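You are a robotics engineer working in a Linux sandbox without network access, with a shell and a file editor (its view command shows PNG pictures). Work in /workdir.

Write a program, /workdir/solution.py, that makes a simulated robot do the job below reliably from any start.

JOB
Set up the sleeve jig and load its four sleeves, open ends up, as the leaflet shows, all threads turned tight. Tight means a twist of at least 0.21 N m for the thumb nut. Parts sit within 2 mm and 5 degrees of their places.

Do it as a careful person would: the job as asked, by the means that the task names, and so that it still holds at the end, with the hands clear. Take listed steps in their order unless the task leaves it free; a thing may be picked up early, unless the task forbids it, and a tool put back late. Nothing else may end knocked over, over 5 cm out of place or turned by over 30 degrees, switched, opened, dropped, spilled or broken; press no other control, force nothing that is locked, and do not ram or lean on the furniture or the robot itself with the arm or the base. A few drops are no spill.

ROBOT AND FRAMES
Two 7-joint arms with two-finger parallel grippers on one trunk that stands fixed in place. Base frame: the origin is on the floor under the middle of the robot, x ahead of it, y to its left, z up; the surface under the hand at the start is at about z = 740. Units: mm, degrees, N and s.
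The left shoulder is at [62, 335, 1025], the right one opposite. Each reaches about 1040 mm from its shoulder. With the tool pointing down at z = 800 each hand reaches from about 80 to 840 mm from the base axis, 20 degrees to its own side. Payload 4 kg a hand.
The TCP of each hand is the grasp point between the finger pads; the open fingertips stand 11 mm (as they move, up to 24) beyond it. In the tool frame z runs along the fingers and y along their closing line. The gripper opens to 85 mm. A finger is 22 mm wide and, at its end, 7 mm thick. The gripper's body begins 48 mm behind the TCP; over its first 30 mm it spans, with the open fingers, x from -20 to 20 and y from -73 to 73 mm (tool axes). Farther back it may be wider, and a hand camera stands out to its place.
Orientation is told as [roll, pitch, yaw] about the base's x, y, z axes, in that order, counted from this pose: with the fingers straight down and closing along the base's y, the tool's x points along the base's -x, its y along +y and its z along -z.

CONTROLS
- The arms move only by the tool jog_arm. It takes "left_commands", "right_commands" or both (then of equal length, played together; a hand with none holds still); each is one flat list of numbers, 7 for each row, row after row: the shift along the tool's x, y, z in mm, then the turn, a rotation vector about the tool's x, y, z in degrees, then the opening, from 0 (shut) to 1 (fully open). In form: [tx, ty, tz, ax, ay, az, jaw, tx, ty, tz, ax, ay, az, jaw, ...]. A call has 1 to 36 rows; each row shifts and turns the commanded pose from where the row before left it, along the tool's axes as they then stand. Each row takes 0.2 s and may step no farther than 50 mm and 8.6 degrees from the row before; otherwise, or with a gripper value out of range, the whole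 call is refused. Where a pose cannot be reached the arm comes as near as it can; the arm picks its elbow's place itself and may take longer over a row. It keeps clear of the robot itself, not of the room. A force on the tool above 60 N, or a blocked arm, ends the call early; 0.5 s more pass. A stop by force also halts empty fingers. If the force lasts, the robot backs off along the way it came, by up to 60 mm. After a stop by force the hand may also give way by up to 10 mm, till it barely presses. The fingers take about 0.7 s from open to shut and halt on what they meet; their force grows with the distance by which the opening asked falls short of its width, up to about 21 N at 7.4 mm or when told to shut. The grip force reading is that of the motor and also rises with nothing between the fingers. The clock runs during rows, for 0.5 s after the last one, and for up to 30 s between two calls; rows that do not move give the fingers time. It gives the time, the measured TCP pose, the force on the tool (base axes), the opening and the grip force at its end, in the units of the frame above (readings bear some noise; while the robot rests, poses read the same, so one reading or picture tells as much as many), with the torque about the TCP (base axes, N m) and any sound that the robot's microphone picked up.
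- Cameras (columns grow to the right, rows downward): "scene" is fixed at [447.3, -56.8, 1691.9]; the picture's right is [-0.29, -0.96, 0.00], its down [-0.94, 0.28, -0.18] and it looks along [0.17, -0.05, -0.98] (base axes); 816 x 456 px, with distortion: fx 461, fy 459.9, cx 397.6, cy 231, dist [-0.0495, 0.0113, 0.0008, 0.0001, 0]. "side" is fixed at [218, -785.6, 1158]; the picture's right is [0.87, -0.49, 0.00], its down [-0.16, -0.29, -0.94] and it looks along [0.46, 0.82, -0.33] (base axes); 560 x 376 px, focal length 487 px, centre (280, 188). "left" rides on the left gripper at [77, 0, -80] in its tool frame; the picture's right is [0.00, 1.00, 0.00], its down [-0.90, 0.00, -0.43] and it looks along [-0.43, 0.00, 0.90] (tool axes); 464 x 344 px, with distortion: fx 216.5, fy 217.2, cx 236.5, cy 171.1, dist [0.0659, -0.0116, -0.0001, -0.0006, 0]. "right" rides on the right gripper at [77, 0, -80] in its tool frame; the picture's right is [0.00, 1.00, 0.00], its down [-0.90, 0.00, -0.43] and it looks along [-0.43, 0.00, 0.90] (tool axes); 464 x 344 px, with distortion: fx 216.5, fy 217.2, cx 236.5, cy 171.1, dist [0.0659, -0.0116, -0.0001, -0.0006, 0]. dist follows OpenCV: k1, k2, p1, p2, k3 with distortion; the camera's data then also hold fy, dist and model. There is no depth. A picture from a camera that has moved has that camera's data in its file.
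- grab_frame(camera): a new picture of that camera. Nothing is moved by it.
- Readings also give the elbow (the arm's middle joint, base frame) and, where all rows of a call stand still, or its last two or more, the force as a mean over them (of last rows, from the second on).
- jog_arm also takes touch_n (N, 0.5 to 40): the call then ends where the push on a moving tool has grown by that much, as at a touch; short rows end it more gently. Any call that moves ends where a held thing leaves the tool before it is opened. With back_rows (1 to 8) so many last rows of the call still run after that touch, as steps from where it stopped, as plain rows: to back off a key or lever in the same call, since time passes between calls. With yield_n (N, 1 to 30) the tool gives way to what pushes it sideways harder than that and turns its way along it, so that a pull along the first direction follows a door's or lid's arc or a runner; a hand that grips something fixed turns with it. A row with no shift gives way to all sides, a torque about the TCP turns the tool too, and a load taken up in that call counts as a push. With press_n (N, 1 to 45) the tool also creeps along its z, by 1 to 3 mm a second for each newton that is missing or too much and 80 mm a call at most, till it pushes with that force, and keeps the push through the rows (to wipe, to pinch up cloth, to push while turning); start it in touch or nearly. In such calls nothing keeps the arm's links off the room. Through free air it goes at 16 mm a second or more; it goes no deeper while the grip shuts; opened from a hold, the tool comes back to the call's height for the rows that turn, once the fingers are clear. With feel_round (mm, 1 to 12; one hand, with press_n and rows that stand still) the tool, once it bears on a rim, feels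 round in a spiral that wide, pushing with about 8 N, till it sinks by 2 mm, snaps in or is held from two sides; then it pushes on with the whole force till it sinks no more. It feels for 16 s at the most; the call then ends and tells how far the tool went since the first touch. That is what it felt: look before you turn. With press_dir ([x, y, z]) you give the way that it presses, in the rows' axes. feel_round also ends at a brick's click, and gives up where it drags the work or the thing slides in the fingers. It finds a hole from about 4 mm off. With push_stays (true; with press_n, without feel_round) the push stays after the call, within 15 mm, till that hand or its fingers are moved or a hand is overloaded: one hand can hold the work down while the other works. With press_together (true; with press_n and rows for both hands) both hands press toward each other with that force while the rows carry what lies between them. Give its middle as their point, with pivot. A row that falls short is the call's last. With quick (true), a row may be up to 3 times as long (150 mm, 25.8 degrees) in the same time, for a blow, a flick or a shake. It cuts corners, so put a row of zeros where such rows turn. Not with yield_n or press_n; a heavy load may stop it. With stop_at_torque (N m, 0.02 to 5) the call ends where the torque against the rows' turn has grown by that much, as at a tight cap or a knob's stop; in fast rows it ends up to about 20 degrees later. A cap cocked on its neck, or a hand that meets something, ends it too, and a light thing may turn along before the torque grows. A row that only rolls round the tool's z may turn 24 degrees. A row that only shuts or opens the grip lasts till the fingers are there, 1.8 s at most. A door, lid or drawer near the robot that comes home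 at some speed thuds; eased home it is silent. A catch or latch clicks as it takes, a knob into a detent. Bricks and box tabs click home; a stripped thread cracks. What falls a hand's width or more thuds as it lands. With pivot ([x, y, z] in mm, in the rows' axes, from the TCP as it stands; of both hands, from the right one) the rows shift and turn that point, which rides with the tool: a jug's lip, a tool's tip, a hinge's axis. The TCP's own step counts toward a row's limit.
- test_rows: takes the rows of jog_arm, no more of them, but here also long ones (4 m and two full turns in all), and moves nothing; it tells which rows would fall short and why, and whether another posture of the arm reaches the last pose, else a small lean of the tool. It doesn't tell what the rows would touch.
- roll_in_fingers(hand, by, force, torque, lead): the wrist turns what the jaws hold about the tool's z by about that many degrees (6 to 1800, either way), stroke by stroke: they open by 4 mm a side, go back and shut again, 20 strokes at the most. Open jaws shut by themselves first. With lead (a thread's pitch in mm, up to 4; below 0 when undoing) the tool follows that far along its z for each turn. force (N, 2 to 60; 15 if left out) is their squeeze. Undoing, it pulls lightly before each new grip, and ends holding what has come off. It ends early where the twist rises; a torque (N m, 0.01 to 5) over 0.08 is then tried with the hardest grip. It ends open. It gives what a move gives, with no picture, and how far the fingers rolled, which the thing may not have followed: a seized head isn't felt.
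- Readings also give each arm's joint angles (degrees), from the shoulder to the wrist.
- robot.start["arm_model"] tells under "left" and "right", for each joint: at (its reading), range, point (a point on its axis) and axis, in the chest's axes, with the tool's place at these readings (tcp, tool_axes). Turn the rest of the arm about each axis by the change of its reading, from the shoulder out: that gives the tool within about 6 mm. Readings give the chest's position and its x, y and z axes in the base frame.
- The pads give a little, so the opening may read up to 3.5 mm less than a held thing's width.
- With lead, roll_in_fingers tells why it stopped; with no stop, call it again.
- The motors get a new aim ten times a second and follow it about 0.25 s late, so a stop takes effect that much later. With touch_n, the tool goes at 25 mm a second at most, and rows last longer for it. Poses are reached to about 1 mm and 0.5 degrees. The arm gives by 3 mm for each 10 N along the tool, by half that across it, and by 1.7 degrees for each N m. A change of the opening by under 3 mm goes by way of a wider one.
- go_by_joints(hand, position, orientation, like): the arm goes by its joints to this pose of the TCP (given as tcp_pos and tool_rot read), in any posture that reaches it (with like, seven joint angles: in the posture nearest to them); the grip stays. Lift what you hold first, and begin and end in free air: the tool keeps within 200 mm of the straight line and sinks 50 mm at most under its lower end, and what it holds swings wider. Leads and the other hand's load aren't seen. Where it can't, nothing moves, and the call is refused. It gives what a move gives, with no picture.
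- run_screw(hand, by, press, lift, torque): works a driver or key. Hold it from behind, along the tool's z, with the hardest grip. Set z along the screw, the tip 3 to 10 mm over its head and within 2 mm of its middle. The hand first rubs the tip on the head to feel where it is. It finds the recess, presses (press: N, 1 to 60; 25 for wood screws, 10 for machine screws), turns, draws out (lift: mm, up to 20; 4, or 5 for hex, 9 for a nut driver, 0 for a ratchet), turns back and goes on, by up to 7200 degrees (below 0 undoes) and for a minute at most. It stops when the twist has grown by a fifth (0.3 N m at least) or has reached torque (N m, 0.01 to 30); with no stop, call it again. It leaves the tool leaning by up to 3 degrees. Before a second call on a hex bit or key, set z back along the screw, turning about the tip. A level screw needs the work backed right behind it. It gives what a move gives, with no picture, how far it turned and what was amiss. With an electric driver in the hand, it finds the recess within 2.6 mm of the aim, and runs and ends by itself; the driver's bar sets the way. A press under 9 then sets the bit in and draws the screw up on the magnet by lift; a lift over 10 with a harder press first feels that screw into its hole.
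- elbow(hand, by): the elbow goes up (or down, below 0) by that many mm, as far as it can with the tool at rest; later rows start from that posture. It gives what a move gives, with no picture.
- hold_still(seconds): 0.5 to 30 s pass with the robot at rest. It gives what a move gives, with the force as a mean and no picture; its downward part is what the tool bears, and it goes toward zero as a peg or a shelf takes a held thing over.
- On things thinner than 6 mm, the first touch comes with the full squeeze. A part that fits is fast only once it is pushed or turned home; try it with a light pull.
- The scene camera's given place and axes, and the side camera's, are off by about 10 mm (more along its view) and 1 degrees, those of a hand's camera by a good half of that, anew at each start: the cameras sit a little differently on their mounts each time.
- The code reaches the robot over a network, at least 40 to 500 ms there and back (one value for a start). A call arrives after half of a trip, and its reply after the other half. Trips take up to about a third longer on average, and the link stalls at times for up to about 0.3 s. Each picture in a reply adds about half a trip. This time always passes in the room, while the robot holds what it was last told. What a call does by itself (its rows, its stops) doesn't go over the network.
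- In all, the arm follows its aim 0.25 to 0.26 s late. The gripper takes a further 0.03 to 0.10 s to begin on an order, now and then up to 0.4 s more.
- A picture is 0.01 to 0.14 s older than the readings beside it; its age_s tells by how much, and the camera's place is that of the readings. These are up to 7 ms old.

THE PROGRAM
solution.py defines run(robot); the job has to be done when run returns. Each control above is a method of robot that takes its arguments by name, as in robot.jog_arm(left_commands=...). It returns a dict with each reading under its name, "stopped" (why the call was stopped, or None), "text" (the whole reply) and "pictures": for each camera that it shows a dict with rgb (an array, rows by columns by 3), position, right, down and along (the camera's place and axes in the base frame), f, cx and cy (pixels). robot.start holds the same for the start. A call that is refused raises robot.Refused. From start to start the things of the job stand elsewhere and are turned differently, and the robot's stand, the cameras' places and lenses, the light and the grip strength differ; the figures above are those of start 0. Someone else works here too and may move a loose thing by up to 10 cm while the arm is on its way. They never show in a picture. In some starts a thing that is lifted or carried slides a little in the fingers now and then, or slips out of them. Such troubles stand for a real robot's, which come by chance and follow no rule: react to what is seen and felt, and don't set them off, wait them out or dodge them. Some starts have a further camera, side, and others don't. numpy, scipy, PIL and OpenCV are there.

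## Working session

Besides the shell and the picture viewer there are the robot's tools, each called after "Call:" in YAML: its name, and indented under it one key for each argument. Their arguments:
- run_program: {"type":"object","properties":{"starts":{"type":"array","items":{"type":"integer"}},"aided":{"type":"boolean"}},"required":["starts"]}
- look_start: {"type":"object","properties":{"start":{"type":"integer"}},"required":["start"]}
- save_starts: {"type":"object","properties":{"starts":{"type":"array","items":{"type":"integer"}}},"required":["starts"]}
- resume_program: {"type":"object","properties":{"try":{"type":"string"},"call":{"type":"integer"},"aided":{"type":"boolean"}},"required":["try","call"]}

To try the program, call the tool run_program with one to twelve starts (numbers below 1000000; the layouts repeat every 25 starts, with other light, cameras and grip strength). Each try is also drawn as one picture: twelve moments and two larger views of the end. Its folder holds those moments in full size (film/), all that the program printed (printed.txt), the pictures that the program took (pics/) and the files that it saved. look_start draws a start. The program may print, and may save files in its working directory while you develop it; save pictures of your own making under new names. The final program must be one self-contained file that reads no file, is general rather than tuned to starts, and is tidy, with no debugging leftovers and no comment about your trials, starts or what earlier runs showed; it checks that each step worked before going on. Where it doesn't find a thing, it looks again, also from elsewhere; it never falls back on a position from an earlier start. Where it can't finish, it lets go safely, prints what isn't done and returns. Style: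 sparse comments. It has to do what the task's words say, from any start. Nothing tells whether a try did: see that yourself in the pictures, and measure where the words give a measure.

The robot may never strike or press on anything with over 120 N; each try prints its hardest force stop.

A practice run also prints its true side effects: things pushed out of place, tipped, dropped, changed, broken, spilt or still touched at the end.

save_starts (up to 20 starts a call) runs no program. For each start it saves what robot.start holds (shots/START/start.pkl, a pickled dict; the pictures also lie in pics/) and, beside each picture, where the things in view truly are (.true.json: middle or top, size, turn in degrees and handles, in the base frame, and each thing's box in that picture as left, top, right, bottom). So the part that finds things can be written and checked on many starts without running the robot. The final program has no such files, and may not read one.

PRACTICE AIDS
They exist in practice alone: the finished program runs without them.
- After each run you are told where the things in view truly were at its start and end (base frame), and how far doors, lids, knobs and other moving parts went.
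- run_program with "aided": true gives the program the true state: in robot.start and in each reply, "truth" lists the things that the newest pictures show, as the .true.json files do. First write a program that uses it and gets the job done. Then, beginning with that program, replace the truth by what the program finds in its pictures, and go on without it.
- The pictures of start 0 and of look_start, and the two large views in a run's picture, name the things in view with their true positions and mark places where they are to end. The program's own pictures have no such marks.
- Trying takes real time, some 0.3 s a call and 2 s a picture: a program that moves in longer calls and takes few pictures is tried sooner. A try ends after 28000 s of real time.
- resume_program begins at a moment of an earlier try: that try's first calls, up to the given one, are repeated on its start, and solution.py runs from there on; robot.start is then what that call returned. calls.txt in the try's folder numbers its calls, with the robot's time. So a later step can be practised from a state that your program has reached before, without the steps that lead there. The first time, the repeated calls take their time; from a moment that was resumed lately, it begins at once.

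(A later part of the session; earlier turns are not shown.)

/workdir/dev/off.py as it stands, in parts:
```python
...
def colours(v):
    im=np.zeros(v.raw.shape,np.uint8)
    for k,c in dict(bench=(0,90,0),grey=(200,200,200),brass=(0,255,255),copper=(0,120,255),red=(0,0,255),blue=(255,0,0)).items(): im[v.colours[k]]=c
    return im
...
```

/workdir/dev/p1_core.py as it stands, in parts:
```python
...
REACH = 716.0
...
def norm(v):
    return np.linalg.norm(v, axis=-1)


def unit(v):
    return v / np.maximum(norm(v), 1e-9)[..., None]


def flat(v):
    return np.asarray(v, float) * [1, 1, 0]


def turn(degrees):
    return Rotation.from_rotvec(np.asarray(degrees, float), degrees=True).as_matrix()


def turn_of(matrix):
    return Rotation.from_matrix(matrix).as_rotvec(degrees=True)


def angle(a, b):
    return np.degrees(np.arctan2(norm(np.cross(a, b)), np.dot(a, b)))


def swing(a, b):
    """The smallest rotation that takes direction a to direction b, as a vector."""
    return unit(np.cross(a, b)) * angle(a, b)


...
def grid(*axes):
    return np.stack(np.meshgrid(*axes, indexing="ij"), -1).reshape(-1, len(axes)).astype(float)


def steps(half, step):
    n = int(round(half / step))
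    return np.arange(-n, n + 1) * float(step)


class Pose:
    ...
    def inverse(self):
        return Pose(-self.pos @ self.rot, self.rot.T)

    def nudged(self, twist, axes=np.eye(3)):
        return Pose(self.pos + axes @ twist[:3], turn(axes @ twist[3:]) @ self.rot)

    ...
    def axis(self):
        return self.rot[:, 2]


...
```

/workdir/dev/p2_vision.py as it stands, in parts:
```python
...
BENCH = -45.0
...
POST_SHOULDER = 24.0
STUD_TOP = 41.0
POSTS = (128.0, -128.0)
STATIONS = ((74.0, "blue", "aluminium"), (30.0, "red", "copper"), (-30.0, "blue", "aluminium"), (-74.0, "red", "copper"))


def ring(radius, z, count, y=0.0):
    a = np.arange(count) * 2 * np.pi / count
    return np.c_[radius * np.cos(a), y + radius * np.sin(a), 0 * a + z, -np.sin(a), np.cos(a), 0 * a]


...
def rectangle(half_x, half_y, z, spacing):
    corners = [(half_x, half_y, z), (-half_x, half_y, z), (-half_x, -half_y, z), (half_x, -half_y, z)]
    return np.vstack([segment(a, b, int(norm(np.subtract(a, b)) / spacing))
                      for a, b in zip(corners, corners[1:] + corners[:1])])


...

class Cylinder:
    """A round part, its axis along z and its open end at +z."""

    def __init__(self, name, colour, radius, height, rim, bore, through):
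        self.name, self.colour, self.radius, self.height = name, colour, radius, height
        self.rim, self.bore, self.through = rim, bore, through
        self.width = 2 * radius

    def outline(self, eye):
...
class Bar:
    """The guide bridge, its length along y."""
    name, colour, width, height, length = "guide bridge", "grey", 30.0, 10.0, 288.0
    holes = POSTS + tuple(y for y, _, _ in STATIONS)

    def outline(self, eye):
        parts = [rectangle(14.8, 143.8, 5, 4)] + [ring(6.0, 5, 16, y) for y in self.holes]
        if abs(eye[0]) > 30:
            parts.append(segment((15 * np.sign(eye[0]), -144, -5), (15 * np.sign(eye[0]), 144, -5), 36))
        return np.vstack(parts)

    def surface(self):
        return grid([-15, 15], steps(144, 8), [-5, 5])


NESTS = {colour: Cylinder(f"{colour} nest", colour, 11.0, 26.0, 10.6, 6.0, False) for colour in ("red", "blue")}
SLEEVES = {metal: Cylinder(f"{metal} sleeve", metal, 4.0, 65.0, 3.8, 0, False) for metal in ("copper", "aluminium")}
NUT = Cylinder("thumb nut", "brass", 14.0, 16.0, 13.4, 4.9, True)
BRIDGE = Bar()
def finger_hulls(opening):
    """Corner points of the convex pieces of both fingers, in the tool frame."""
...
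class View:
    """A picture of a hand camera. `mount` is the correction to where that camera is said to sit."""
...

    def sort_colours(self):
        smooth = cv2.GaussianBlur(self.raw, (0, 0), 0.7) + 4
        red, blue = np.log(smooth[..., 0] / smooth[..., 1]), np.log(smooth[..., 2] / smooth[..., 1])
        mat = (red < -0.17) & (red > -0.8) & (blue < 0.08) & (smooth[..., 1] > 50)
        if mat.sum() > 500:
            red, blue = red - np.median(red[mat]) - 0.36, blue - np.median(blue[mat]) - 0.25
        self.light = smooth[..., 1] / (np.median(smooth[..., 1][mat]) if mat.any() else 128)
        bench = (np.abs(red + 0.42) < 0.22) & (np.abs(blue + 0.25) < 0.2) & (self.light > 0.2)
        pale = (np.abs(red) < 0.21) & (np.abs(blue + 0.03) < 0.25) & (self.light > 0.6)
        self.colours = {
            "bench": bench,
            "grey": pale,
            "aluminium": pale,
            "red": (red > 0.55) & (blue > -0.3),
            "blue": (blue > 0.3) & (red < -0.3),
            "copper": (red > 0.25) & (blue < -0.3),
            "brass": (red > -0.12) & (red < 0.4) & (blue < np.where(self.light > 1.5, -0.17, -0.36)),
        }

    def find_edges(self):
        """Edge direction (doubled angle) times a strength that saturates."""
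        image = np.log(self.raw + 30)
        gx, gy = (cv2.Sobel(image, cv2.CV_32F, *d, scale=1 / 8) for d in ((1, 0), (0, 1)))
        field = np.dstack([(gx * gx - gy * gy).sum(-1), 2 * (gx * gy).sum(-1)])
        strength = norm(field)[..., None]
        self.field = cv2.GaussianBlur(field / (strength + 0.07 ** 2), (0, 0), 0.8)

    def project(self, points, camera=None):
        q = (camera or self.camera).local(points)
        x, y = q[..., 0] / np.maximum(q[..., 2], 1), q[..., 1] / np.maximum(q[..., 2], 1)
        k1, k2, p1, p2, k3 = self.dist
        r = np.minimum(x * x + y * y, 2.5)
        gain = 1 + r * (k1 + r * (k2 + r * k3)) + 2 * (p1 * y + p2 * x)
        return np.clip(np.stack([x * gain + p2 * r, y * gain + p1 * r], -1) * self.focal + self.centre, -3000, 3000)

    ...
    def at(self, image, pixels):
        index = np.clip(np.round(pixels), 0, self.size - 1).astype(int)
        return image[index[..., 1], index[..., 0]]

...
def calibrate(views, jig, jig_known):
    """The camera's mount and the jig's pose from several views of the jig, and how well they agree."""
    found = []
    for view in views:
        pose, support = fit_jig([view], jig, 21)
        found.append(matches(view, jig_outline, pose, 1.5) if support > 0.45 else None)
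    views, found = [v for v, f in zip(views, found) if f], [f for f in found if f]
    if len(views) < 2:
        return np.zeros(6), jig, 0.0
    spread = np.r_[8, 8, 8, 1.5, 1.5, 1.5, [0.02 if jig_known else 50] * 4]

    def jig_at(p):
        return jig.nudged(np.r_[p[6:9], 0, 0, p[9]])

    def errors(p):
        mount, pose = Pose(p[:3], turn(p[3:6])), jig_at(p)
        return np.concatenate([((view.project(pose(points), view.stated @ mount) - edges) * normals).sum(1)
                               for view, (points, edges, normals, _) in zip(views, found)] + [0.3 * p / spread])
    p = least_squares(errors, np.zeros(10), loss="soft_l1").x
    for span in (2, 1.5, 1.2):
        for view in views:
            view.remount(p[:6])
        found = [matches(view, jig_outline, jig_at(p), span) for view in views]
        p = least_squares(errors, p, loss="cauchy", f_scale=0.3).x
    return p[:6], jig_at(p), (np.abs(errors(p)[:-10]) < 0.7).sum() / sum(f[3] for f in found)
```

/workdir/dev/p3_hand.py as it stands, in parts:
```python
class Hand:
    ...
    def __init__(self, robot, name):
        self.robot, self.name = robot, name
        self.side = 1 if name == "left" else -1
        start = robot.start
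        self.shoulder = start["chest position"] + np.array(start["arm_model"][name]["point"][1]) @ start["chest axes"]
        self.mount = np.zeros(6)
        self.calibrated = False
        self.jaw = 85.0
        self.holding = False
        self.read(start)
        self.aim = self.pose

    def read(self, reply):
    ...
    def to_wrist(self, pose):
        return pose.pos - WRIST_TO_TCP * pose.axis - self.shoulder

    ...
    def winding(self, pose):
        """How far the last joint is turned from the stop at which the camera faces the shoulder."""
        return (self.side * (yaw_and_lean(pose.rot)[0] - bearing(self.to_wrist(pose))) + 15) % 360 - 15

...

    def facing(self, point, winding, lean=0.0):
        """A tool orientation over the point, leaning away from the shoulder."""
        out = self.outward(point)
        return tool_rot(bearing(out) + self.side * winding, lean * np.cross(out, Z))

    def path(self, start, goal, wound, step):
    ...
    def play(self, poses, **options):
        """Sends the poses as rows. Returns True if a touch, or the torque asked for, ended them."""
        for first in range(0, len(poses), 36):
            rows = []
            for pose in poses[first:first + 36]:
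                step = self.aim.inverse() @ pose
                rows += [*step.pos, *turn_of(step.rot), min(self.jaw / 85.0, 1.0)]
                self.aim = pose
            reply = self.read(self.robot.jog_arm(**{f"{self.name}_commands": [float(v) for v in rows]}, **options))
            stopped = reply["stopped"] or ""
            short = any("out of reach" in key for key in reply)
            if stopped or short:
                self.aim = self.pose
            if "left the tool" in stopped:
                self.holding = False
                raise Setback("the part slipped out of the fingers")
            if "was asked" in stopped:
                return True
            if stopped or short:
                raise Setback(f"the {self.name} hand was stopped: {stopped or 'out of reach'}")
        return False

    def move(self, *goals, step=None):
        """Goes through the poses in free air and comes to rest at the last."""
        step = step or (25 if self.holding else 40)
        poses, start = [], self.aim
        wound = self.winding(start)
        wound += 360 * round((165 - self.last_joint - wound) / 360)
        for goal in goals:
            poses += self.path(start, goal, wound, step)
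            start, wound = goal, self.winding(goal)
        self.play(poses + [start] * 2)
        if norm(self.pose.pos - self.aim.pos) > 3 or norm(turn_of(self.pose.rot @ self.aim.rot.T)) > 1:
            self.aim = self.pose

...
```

View /tmp/m.png

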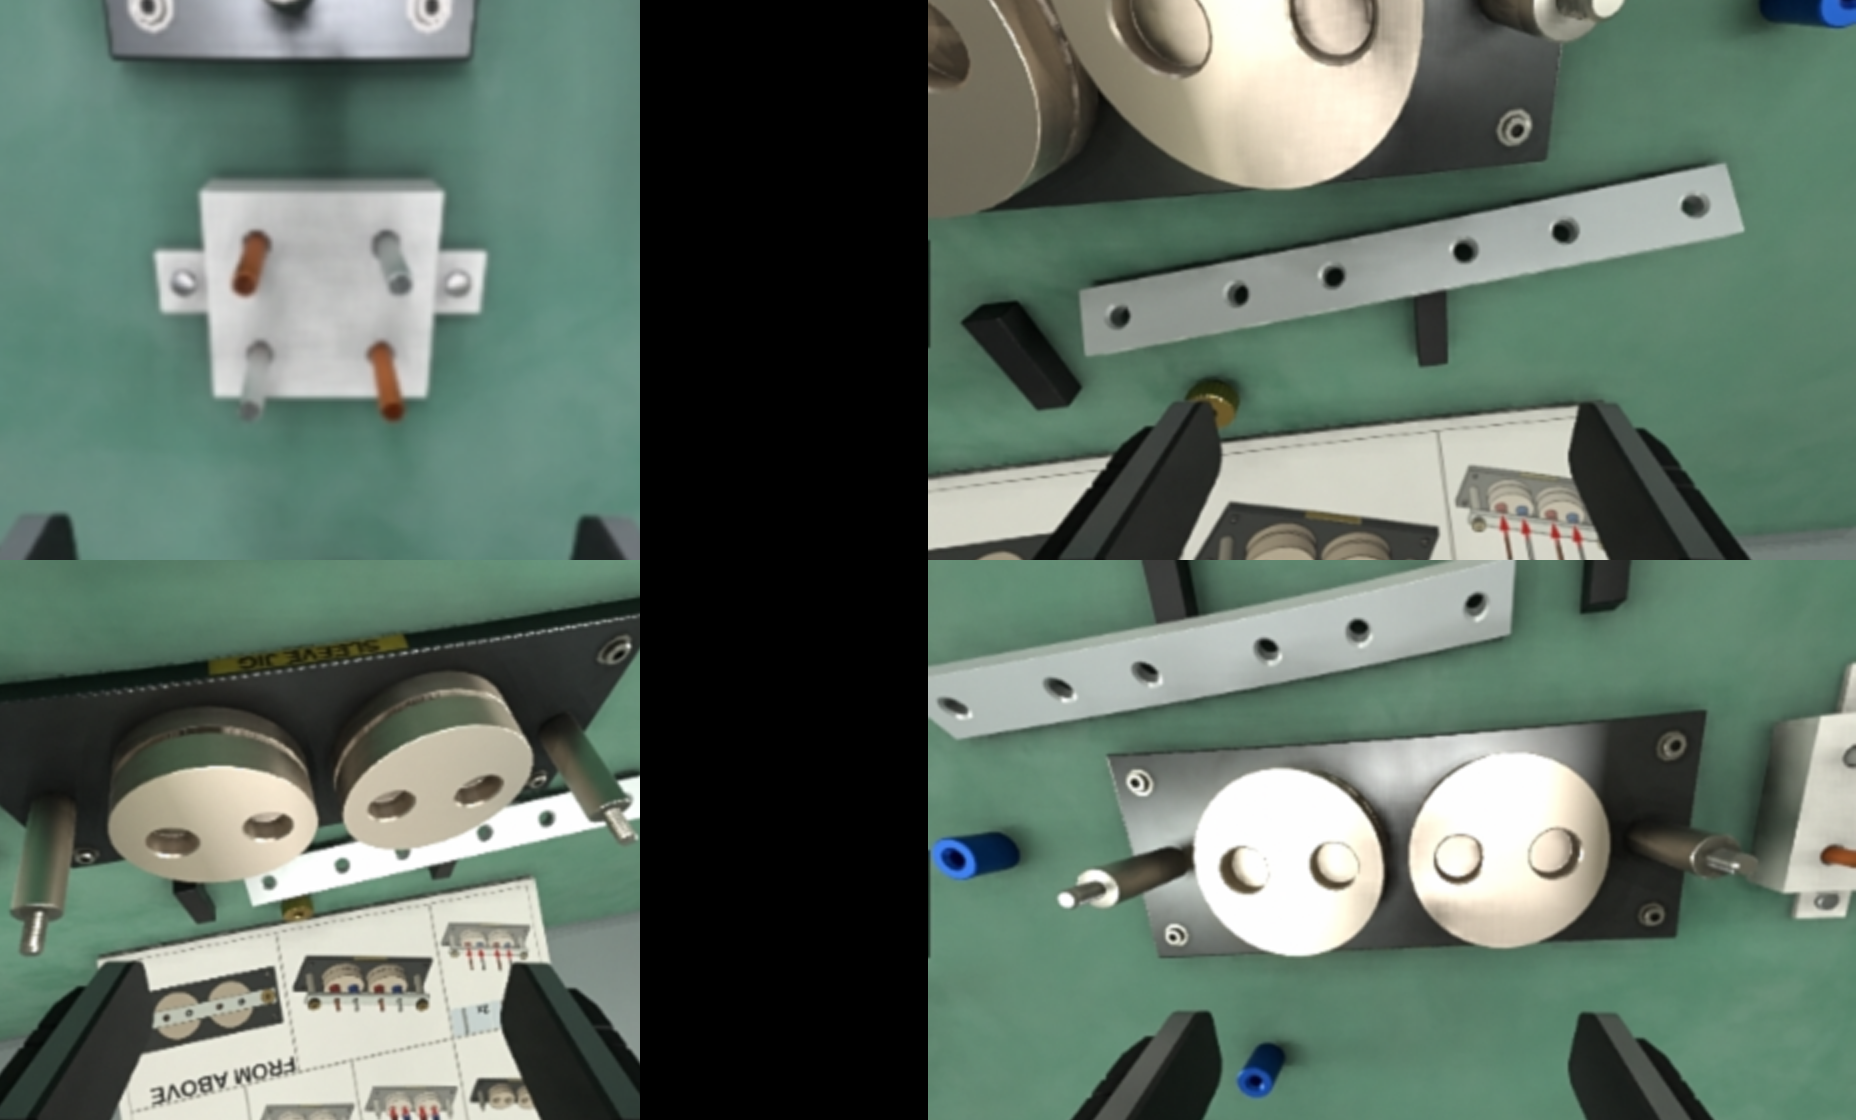

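```bash
cd /workdir; python3 - <<'E'
import re
s=open('dev/p2_vision.py').read()
old=s[s.index("    def sort_colours(self):"):s.index("    def find_edges(self):")]
new='''    def sort_colours(self):
        """Colour classes, with the green mat as the reference for the colour cast."""
        smooth = cv2.GaussianBlur(self.raw, (0, 0), 0.7) + 4
        red, blue = np.log(smooth[..., 0] / smooth[..., 1]), np.log(smooth[..., 2] / smooth[..., 1])
        mat = (red < -0.17) & (red > -0.8) & (blue < 0.08) & (smooth[..., 1] > 50)
        self.light = smooth[..., 1] / (np.median(smooth[..., 1][mat]) if mat.any() else 128)
        if mat.sum() > 500:
            unclipped = np.clip((259 - smooth[..., 1:].max(-1)) / 20, 0, 1)
            red = red - unclipped * (np.median(red[mat]) + 0.36)
            blue = blue - unclipped * (np.median(blue[mat]) + 0.25)
        pale = (np.abs(red) < 0.21) & (np.abs(blue + 0.03) < 0.25) & (self.light > 0.6)
        self.colours = {
            "bench": (np.abs(red + 0.42) < 0.22) & (np.abs(blue + 0.25) < 0.2) & (self.light > 0.2),
            "grey": pale,
            "aluminium": pale,
            "red": (red > 0.4) & (blue > -0.4 * red),
            "blue": (blue > 0.25) & (red < -0.3),
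            "copper": (red > 0.25) & (blue < np.minimum(-0.25, -0.4 * red)),
            "brass": (red > -0.12) & (red < 0.4) & (blue < np.where(smooth[..., 0] > 235, -0.17, -0.36)),
        }

'''
s=s.replace(old,new)
s=s.replace('''    def __init__(self, name, colour, radius, height, rim, bore, through):
        self.name, self.colour, self.radius, self.height = name, colour, radius, height
        self.rim, self.bore, self.through = rim, bore, through
        self.width = 2 * radius
''','''    def __init__(self, name, colour, radius, height, rim, bore, through, grip_depth):
        self.name, self.colour, self.radius, self.height = name, colour, radius, height
        self.rim, self.bore, self.through, self.grip_depth = rim, bore, through, grip_depth
        self.width, self.half = 2 * radius, np.array([radius, radius, height / 2])
''')
s=s.replace('''    name, colour, width, height, length = "guide bridge", "grey", 30.0, 10.0, 288.0
''','''    name, colour, width, height, radius = "guide bridge", "grey", 30.0, 10.0, 0.0
    half = np.array([15.0, 144.0, 5.0])
''')
s=s.replace("10.6, 6.0, False)","10.6, 6.0, False, 11.0)").replace("3.8, 0, False)","3.8, 0, False, 18.0)").replace("13.4, 4.9, True)","13.4, 4.9, True, 13.5)")
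s=s.replace("STUD_TOP = 41.0\n","STUD_TOP = 41.0\nNEST_FLOOR = -6.0\nHOLDER = np.array([10.0, -225.0, -19.0])\nHOLDER_HOLES = grid([-22, 22], [-20, 20], [0])\n")
s=s.replace('''class Cylinder:''','''def holder_outline(eye):
    return np.vstack([rectangle(40, 37.5, 0, 4)] + [ring(5, 0, 12) + np.r_[hole, 0, 0, 0] for hole in HOLDER_HOLES])


class Cylinder:''')
s=s.replace("spread = np.r_[8, 8, 8, 1.5, 1.5, 1.5, [0.02 if jig_known else 50] * 4]","spread = np.r_[8, 8, 8, 1.5, 1.5, 1.5, [1, 1, 0.5, 0.02] if jig_known else [50] * 4]")
s+='''

def blobs(view, colour):
    """Middle pixel and area of each patch of this colour that is wholly in view."""
    mask = cv2.morphologyEx(view.colours[colour].astype(np.uint8), cv2.MORPH_CLOSE, np.ones((3, 3), np.uint8))
    count, labels, stats, middles = cv2.connectedComponentsWithStats(mask)
    cut = np.bincount(labels[~view.free], minlength=count)
    return [(middles[i], stats[i, 4]) for i in range(1, count) if stats[i, 4] > 15 and cut[i] < 0.2 * stats[i, 4]]


class Chart:
    """Several views laid together on one level, seen from above."""
    CELL = 2.0

    def __init__(self, views, centre, z, reach=440):
        side = steps(reach, self.CELL)
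        self.places = (grid(side, side, [0]) + [centre[0], centre[1], z]).reshape(len(side), len(side), 3)
        seen, bench, pale = np.zeros((3, len(side), len(side)), np.float32)
        for view in views:
            pixels = view.project(self.places)
            weight = view.at(view.free, pixels) * unit(view.camera.pos - self.places)[..., 2] ** 4
            seen += weight
            bench += weight * view.at(view.colours["bench"], pixels)
            pale += weight * view.at(view.colours["grey"], pixels)
        self.bench, self.pale = bench / (seen + 1e-3), pale / (seen + 1e-3)

    def best_match(self, pale_boxes, bench_boxes, yaws, allowed):
        """Where boxes (x, y, half x, half y) are best filled with pale and with bench colour."""
        side = steps(max(max(abs(x) + hx, abs(y) + hy) for x, y, hx, hy in pale_boxes + bench_boxes) * 1.15, self.CELL)
        cells = grid(side, side, [0]).reshape(len(side), len(side), 3)
        allowed, best = allowed(self.places), (-1.0, None)
        for yaw in yaws:
            local, score = cells @ turn(yaw * Z), allowed.astype(np.float32)
            for layer, boxes in ((self.pale, pale_boxes), (self.bench, bench_boxes)):
                kernel = sum((np.abs(local[..., 0] - x) <= hx) & (np.abs(local[..., 1] - y) <= hy) for x, y, hx, hy in boxes)
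                score = score * cv2.filter2D(layer, -1, (kernel / kernel.sum()).astype(np.float32))
            if score.max() > best[0]:
                best = (score.max(), Pose(self.places.reshape(-1, 3)[score.argmax()], turn(yaw * Z)))
        return best

    def is_bare(self, points):
        index = np.clip(np.round((points - self.places[0, 0]) / self.CELL), 0, len(self.bench) - 1).astype(int)
        return self.bench[index[:, 0], index[:, 1]].mean() > 0.85
'''
open('dev/p2_vision.py','w').write(s)

s=open('dev/p3_hand.py').read()
old=s[s.index("    def move(self, *goals"):]
new='''    def course(self, goals, step):
        poses, start = [], self.aim
        wound = self.winding(start)
        wound += 360 * round((165 - self.last_joint - wound) / 360)
        for goal in goals:
            poses += self.path(start, goal, wound, step)
            start, wound = goal, self.winding(goal)
        return poses

    def rows(self, poses):
        moves = [a.inverse() @ b for a, b in zip([self.aim] + poses, poses)]
        rows = [float(v) for move in moves for v in (*move.pos, *turn_of(move.rot), min(self.jaw / 85.0, 1.0))]
        return {f"{self.name}_commands": rows}

    def can_go(self, *goals):
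        poses = self.course(goals, 40)
        return "fall short" not in self.robot.test_rows(**self.rows(poses[::-1 - len(poses) // 36][::-1]))["text"]

    def move(self, *goals, step=None):
        """Goes through the poses in free air and comes to rest at the last."""
        self.play(self.course(goals, step or (25 if self.holding else 42)) + [goals[-1]] * 2)
        if norm(self.pose.pos - self.aim.pos) > 3 or norm(turn_of(self.pose.rot @ self.aim.rot.T)) > 1:
            self.aim = self.pose

    def settle(self, goal, tolerance=0.55):
        """Works off what the joints' friction leaves of the way to a pose near by."""
        for gain in (1.0, 0.7, 0.7, 0.5):
            shift, twist = goal.pos - self.pose.pos, turn_of(goal.rot @ self.pose.rot.T)
            if norm(shift * [1, 1, 0.5]) < tolerance and norm(twist) < 0.45:
                return
            target = self.aim.nudged(gain * np.r_[shift, twist])
            self.play(self.course([target], 10) + [target])

    def feel(self, shift, force, step=4.0):
        """Shifts slowly. Returns True if a touch ended that."""
        count = int(norm(shift) / step) + 1
        poses = [self.aim + shift * (k + 1) / count for k in range(count)]
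        return self.play(poses + poses[-1:], touch_n=force)

    def open(self, width):
        self.jaw, self.holding = width, False
        self.play([self.aim])

    def shut(self):
        self.jaw = 0.0
        self.play([self.aim])
        self.holding = self.opening > 3

    def look(self):
        picture = self.robot.grab_frame(camera=self.name)["pictures"][self.name]
        return View(picture, self.mount, self.pose, self.opening)
'''
s=s.replace(old,new)
old=s[s.index("            rows = []\n"):s.index('            stopped = reply["stopped"]')]
new='''            batch = poses[first:first + 36]
            reply = self.read(self.robot.jog_arm(**self.rows(batch), **options))
            self.aim = batch[-1]
'''
s=s.replace(old,new)
s=s.replace("        self.calibrated = False\n","        self.jig = None\n")
s=s.replace('''    def facing(self''','''    def drawn_in(self, pose):
        """The pose, brought toward the shoulder if it is too far off."""
        wrist = self.to_wrist(pose)
        return pose + -unit(flat(wrist)) * max(0.0, norm(flat(wrist)) - np.sqrt(REACH ** 2 - wrist[2] ** 2) + 1)

    def facing(self''')
open('dev/p3_hand.py','w').write(s)
E
cat > dev/p4_world.py <<'E'


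class Solid:
    """A box whose upright edges are rounded by `radius`."""

    def __init__(self, pose, half, radius=0.0):
        self.pose, self.half, self.radius = pose, np.array(half, float), radius

    def distance(self, points):
        q = np.abs(self.pose.local(points)) - self.half
        around = q[..., :2] + self.radius
        side = norm(np.maximum(around, 0)) + np.minimum(around.max(-1), 0) - self.radius
        return np.hypot(np.maximum(side, 0), np.maximum(q[..., 2], 0)) + np.minimum(np.maximum(side, q[..., 2]), 0)


class Thing(Solid):
    def __init__(self, kind, pose):
        super().__init__(pose, kind.half, kind.radius)
        self.kind = kind


class Slot:
    """A part's place in the jig's frame. It first meets the jig `depth` above there."""

    def __init__(self, kind, y, bottom, entry, max_lean):
        self.kind, self.depth, self.max_lean = kind, entry - bottom, max_lean
        self.seat = Pose([0, y, bottom + kind.height / 2])
        self.thing = None

    def __str__(self):
        y = self.seat.pos[1]
        return self.kind.name + (f" {abs(y):.0f} mm {'left' if y > 0 else 'right'} of the middle" if y else "")


def fixtures(jig, holder):
    def block(frame, x, y, half_x, half_y, low, high, radius=0.0):
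        return Solid(frame @ Pose([x, y, (low + high) / 2]), (half_x, half_y, (high - low) / 2), radius)
    solids = [block(jig, 0, 0, 2000, 2000, BENCH - 100, BENCH), block(jig, 0, 0, 57.5, 150, BENCH, -33),
              block(jig, 0, -600, 130, 250, BENCH, 15),
              block(holder, 0, 0, 40, 37.5, -26, 0), block(holder, 0, 0, 66, 11, -26, -20)]
    for side in (1, -1):
        solids += [block(jig, 0, 52 * side, 46.5, 46.5, -33, 0, 46.5), block(jig, 135, 100 * side, 30, 7, BENCH, -31),
                   block(jig, 0, 128 * side, 9, 9, -33, POST_SHOULDER, 9), block(jig, 0, 128 * side, 4, 4, 0, STUD_TOP, 4)]
        solids += [block(jig, x, 137 * side, 6, 6, -33, -29, 6) for x in (-44, 44)]
    return solids


def leaflet_solid(front_edge):
    return Solid(front_edge @ Pose([0, 0, 0], turn(30 * Y)) @ Pose([10, 0, 148]), (10, 212, 152))


def hand_cloud(opening):
    """Points on the outside of the fingers, the gripper, its camera and the wrist, in the tool frame."""
    points = []
    for hull, spacing in zip(finger_hulls(opening), (5, 5, 11, 11)):
        profile = hull[::2]
        for a, b in zip(profile, np.roll(profile, -1, 0)):
            line = np.linspace(a, b, int(norm(b - a) / spacing) + 2)[:-1]
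            points += [line * [across, 1, 1] for across in np.linspace(-1, 1, int(2 * abs(a[0]) / spacing) + 1)]
    points += [ring(radius, z, 16)[:, :3] for radius, z in ((38, -78), (40, -110), (48, -150), (48, -200), (50, -260))]
    points += [grid([62, 80, 98], [-18, 0, 18], [-70, -90, -112]), grid([60, 90, 120], [-40, 0, 40], [-130, -165]),
               grid([-62], [-28, 0, 28], [-95, -120, -145])]
    return np.vstack(points)


def clearance(points, solids):
    middle = points.mean(0)
    size = norm(points - middle).max()
    return min([solid.distance(points).min() for solid in solids if solid.distance(middle) < size + 30] + [30.0])


def frame_along(axis, yaw=0.0):
    return turn(swing(Z, axis)) @ turn(yaw * Z) if axis[2] > -0.99 else turn(180 * X) @ turn(yaw * Z)


def lean_of(tool):
    return angle(tool.axis, -Z)


def grasps(thing):
    """Ways to grip a thing: (fingertips' middle as a tool pose, cost)."""
    kind, pose = thing.kind, thing.pose

    def tool(tips, closing, along):
        return Pose(tips, np.c_[np.cross(closing, along), closing, along])
    if kind is BRIDGE:
        length = pose.rot[:, 1]
        across = unit(np.cross(length, Z))
        down = np.cross(length, across)
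        for side, roll, pitch, shift in itertools.product((1, -1), steps(32, 8), (0, 12, -12), (0, 25, -25)):
            rot = turn(roll * length) @ turn(pitch * across)
            if abs(rot @ down @ pose.axis) > 0.68:
                yield (tool(pose.pos + shift * length + 9 * rot @ down, side * rot @ across, rot @ down),
                       abs(roll) + 0.8 * abs(pitch) + 0.5 * abs(shift))
    elif abs(pose.axis[2]) > 0.75:
        up = pose.axis * np.sign(pose.axis[2])
        inverted = pose.axis[2] < 0 and not kind.through
        tips = pose.pos + up * (kind.height / 2 - kind.grip_depth)
        for yaw, lean in itertools.product(range(0, 360, 15), (0, 10, -10, 20, -20, 32, -32, 48)):
            closing = frame_along(up, yaw)[:, 1]
            yield (tool(tips - up * (5 if inverted else 0), closing, turn(-lean * closing) @ -up),
                   abs(lean) + (150 if inverted and lean < 40 else 0))
    else:
        across = unit(np.cross(pose.axis, Z))
        for side, end in itertools.product((1, -1), (1, -1) if kind.through else (1,)):
            for lean, cost in ((48, 0), (54, 4), (40, 8), (35, 14), (0, 150), (20, 160), (-20, 160), (-35, 170)):
                along = turn(-lean * end * across) @ np.cross(across, pose.axis) * -1
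                along = along if along[2] < 0 else -along
                middle = pose.pos + end * pose.axis * max(kind.height / 2 - 14, 0) * (cost < 100)
                yield tool(middle + 9 * along, side * across, along), cost
E
python3 - <<'E'
import numpy as np
from scipy.spatial.transform import Rotation as R
a=np.array([1.,0,0]); Z=np.array([0,0,1.]); ac=np.cross(a,Z)
print(ac,np.cross(ac,a), R.from_rotvec(-48*ac,degrees=True).as_matrix()@np.cross(ac,a)*-1)
L=np.array([0,1.,0]); ac=np.cross(L,Z); print(ac,np.cross(L,ac))
c=np.array([0,1.,0]); d=R.from_rotvec(-48*c,degrees=True).as_matrix()@-Z; print(d,'tool x',np.cross(c,d))
E
```

```text
[ 0. -1.  0.] [-0.  0.  1.] [-0.74314483 -0.         -0.66913061]
[1. 0. 0.] [ 0.  0. -1.]
[ 0.74314483  0.         -0.66913061] tool x [-0.66913061  0.         -0.74314483]
```

```bash
cd /workdir; ls -la dev runs shots | head -80; cat dev/p1_core.py
```

```text
dev:
total 72
drwxr-xr-x 2 agent agent  4096 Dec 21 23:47 .
drwxr-xr-x 7 agent agent  4096 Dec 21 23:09 ..
-rw-r--r-- 1 agent agent  2424 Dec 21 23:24 base.py
-rw-r--r-- 1 agent agent  1489 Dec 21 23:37 collect.py
-rw-r--r-- 1 agent agent   598 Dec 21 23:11 mont.py
-rw-r--r-- 1 agent agent  2410 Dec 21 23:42 off.py
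-rw-r--r-- 1 agent agent  2468 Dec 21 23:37 p1_core.py
-rw-r--r-- 1 agent agent 17499 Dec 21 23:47 p2_vision.py
-rw-r--r-- 1 agent agent  5985 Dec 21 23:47 p3_hand.py
-rw-r--r-- 1 agent agent  5230 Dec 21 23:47 p4_world.py
-rw-r--r-- 1 agent agent  2630 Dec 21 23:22 vis.py
-rw-r--r-- 1 agent agent  1938 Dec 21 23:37 wrap.py

runs:
total 40
drwxr-xr-x 10 agent agent 4096 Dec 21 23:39 .
drwxr-xr-x  7 agent agent 4096 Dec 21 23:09 ..
drwxr-xr-x  3 agent agent 4096 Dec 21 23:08 003_start8
drwxr-xr-x  4 agent agent 4096 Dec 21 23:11 004_start0
drwxr-xr-x  4 agent agent 4096 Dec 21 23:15 005_start0
drwxr-xr-x  4 agent agent 4096 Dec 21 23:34 006_start0
drwxr-xr-x  4 agent agent 4096 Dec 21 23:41 007_start1
drwxr-xr-x  4 agent agent 4096 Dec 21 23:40 007_start10
drwxr-xr-x  4 agent agent 4096 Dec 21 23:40 007_start14
drwxr-xr-x  4 agent agent 4096 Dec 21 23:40 007_start8

shots:
total 108
drwxr-xr-x 27 agent agent 4096 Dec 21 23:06 .
drwxr-xr-x  7 agent agent 4096 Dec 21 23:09 ..
drwxr-xr-x  3 agent agent 4096 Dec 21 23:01 0
drwxr-xr-x  3 agent agent 4096 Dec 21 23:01 1
drwxr-xr-x  3 agent agent 4096 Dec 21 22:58 10
drwxr-xr-x  3 agent agent 4096 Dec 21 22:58 11
drwxr-xr-x  3 agent agent 4096 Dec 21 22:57 12
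drwxr-xr-x  3 agent agent 4096 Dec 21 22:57 13
drwxr-xr-x  3 agent agent 4096 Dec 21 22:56 14
drwxr-xr-x  3 agent agent 4096 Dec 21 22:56 15
drwxr-xr-x  3 agent agent 4096 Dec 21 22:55 16
drwxr-xr-x  3 agent agent 4096 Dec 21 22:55 17
drwxr-xr-x  3 agent agent 4096 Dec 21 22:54 18
drwxr-xr-x  3 agent agent 4096 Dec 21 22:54 19
drwxr-xr-x  3 agent agent 4096 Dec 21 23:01 2
drwxr-xr-x  3 agent agent 4096 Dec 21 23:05 20
drwxr-xr-x  3 agent agent 4096 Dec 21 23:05 21
drwxr-xr-x  3 agent agent 4096 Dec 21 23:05 22
drwxr-xr-x  3 agent agent 4096 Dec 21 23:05 23
drwxr-xr-x  3 agent agent 4096 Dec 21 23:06 24
drwxr-xr-x  3 agent agent 4096 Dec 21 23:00 3
drwxr-xr-x  3 agent agent 4096 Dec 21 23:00 4
drwxr-xr-x  3 agent agent 4096 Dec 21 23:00 5
drwxr-xr-x  3 agent agent 4096 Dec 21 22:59 6
drwxr-xr-x  3 agent agent 4096 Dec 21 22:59 7
drwxr-xr-x  3 agent agent 4096 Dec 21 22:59 8
drwxr-xr-x  3 agent agent 4096 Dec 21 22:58 9
"""Sets up the sleeve jig: nests, guide bridge, thumb nuts, then the four sleeves."""
import itertools

import cv2
import numpy as np
from scipy.ndimage import map_coordinates
from scipy.optimize import least_squares
from scipy.spatial.transform import Rotation

X, Y, Z = np.eye(3)
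TOOL_DOWN = np.diag([-1.0, 1.0, -1.0])
WRIST_TO_TCP = 309.5
REACH = 716.0


class Setback(Exception):
    """A step did not work; looking again may mend it."""


def norm(v):
    return np.linalg.norm(v, axis=-1)


def unit(v):
    return v / np.maximum(norm(v), 1e-9)[..., None]


def flat(v):
    return np.asarray(v, float) * [1, 1, 0]


def turn(degrees):
    return Rotation.from_rotvec(np.asarray(degrees, float), degrees=True).as_matrix()


def turn_of(matrix):
    return Rotation.from_matrix(matrix).as_rotvec(degrees=True)


def angle(a, b):
    return np.degrees(np.arctan2(norm(np.cross(a, b)), np.dot(a, b)))


def swing(a, b):
    """The smallest rotation that takes direction a to direction b, as a vector."""
    return unit(np.cross(a, b)) * angle(a, b)


def bearing(v):
    return np.degrees(np.arctan2(v[1], v[0]))


def grid(*axes):
    return np.stack(np.meshgrid(*axes, indexing="ij"), -1).reshape(-1, len(axes)).astype(float)


def steps(half, step):
    n = int(round(half / step))
    return np.arange(-n, n + 1) * float(step)


class Pose:
    def __init__(self, pos, rot=np.eye(3)):
        self.pos, self.rot = np.array(pos, float), np.array(rot, float)

    def __call__(self, points):
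        return np.asarray(points, float) @ self.rot.T + self.pos

    def __matmul__(self, other):
        return Pose(self(other.pos), self.rot @ other.rot)

    def __add__(self, shift):
        return Pose(self.pos + shift, self.rot)

    def local(self, points):
        return (np.asarray(points, float) - self.pos) @ self.rot

    def inverse(self):
        return Pose(-self.pos @ self.rot, self.rot.T)

    def nudged(self, twist, axes=np.eye(3)):
        return Pose(self.pos + axes @ twist[:3], turn(axes @ twist[3:]) @ self.rot)

    @property
    def axis(self):
        return self.rot[:, 2]


def tool_rot(yaw, lean=np.zeros(3)):
    return turn(lean) @ turn(yaw * Z) @ TOOL_DOWN


def yaw_and_lean(rot):
    lean = swing(-Z, rot[:, 2])
    return bearing(-(turn(-lean) @ rot)[:, 0]), lean


def tip_length(opening):
    """How far the fingertips stand beyond the TCP."""
    return np.interp(opening, [0, 22, 43, 64, 85], [24.0, 23.4, 21.4, 17.4, 11.0])
```

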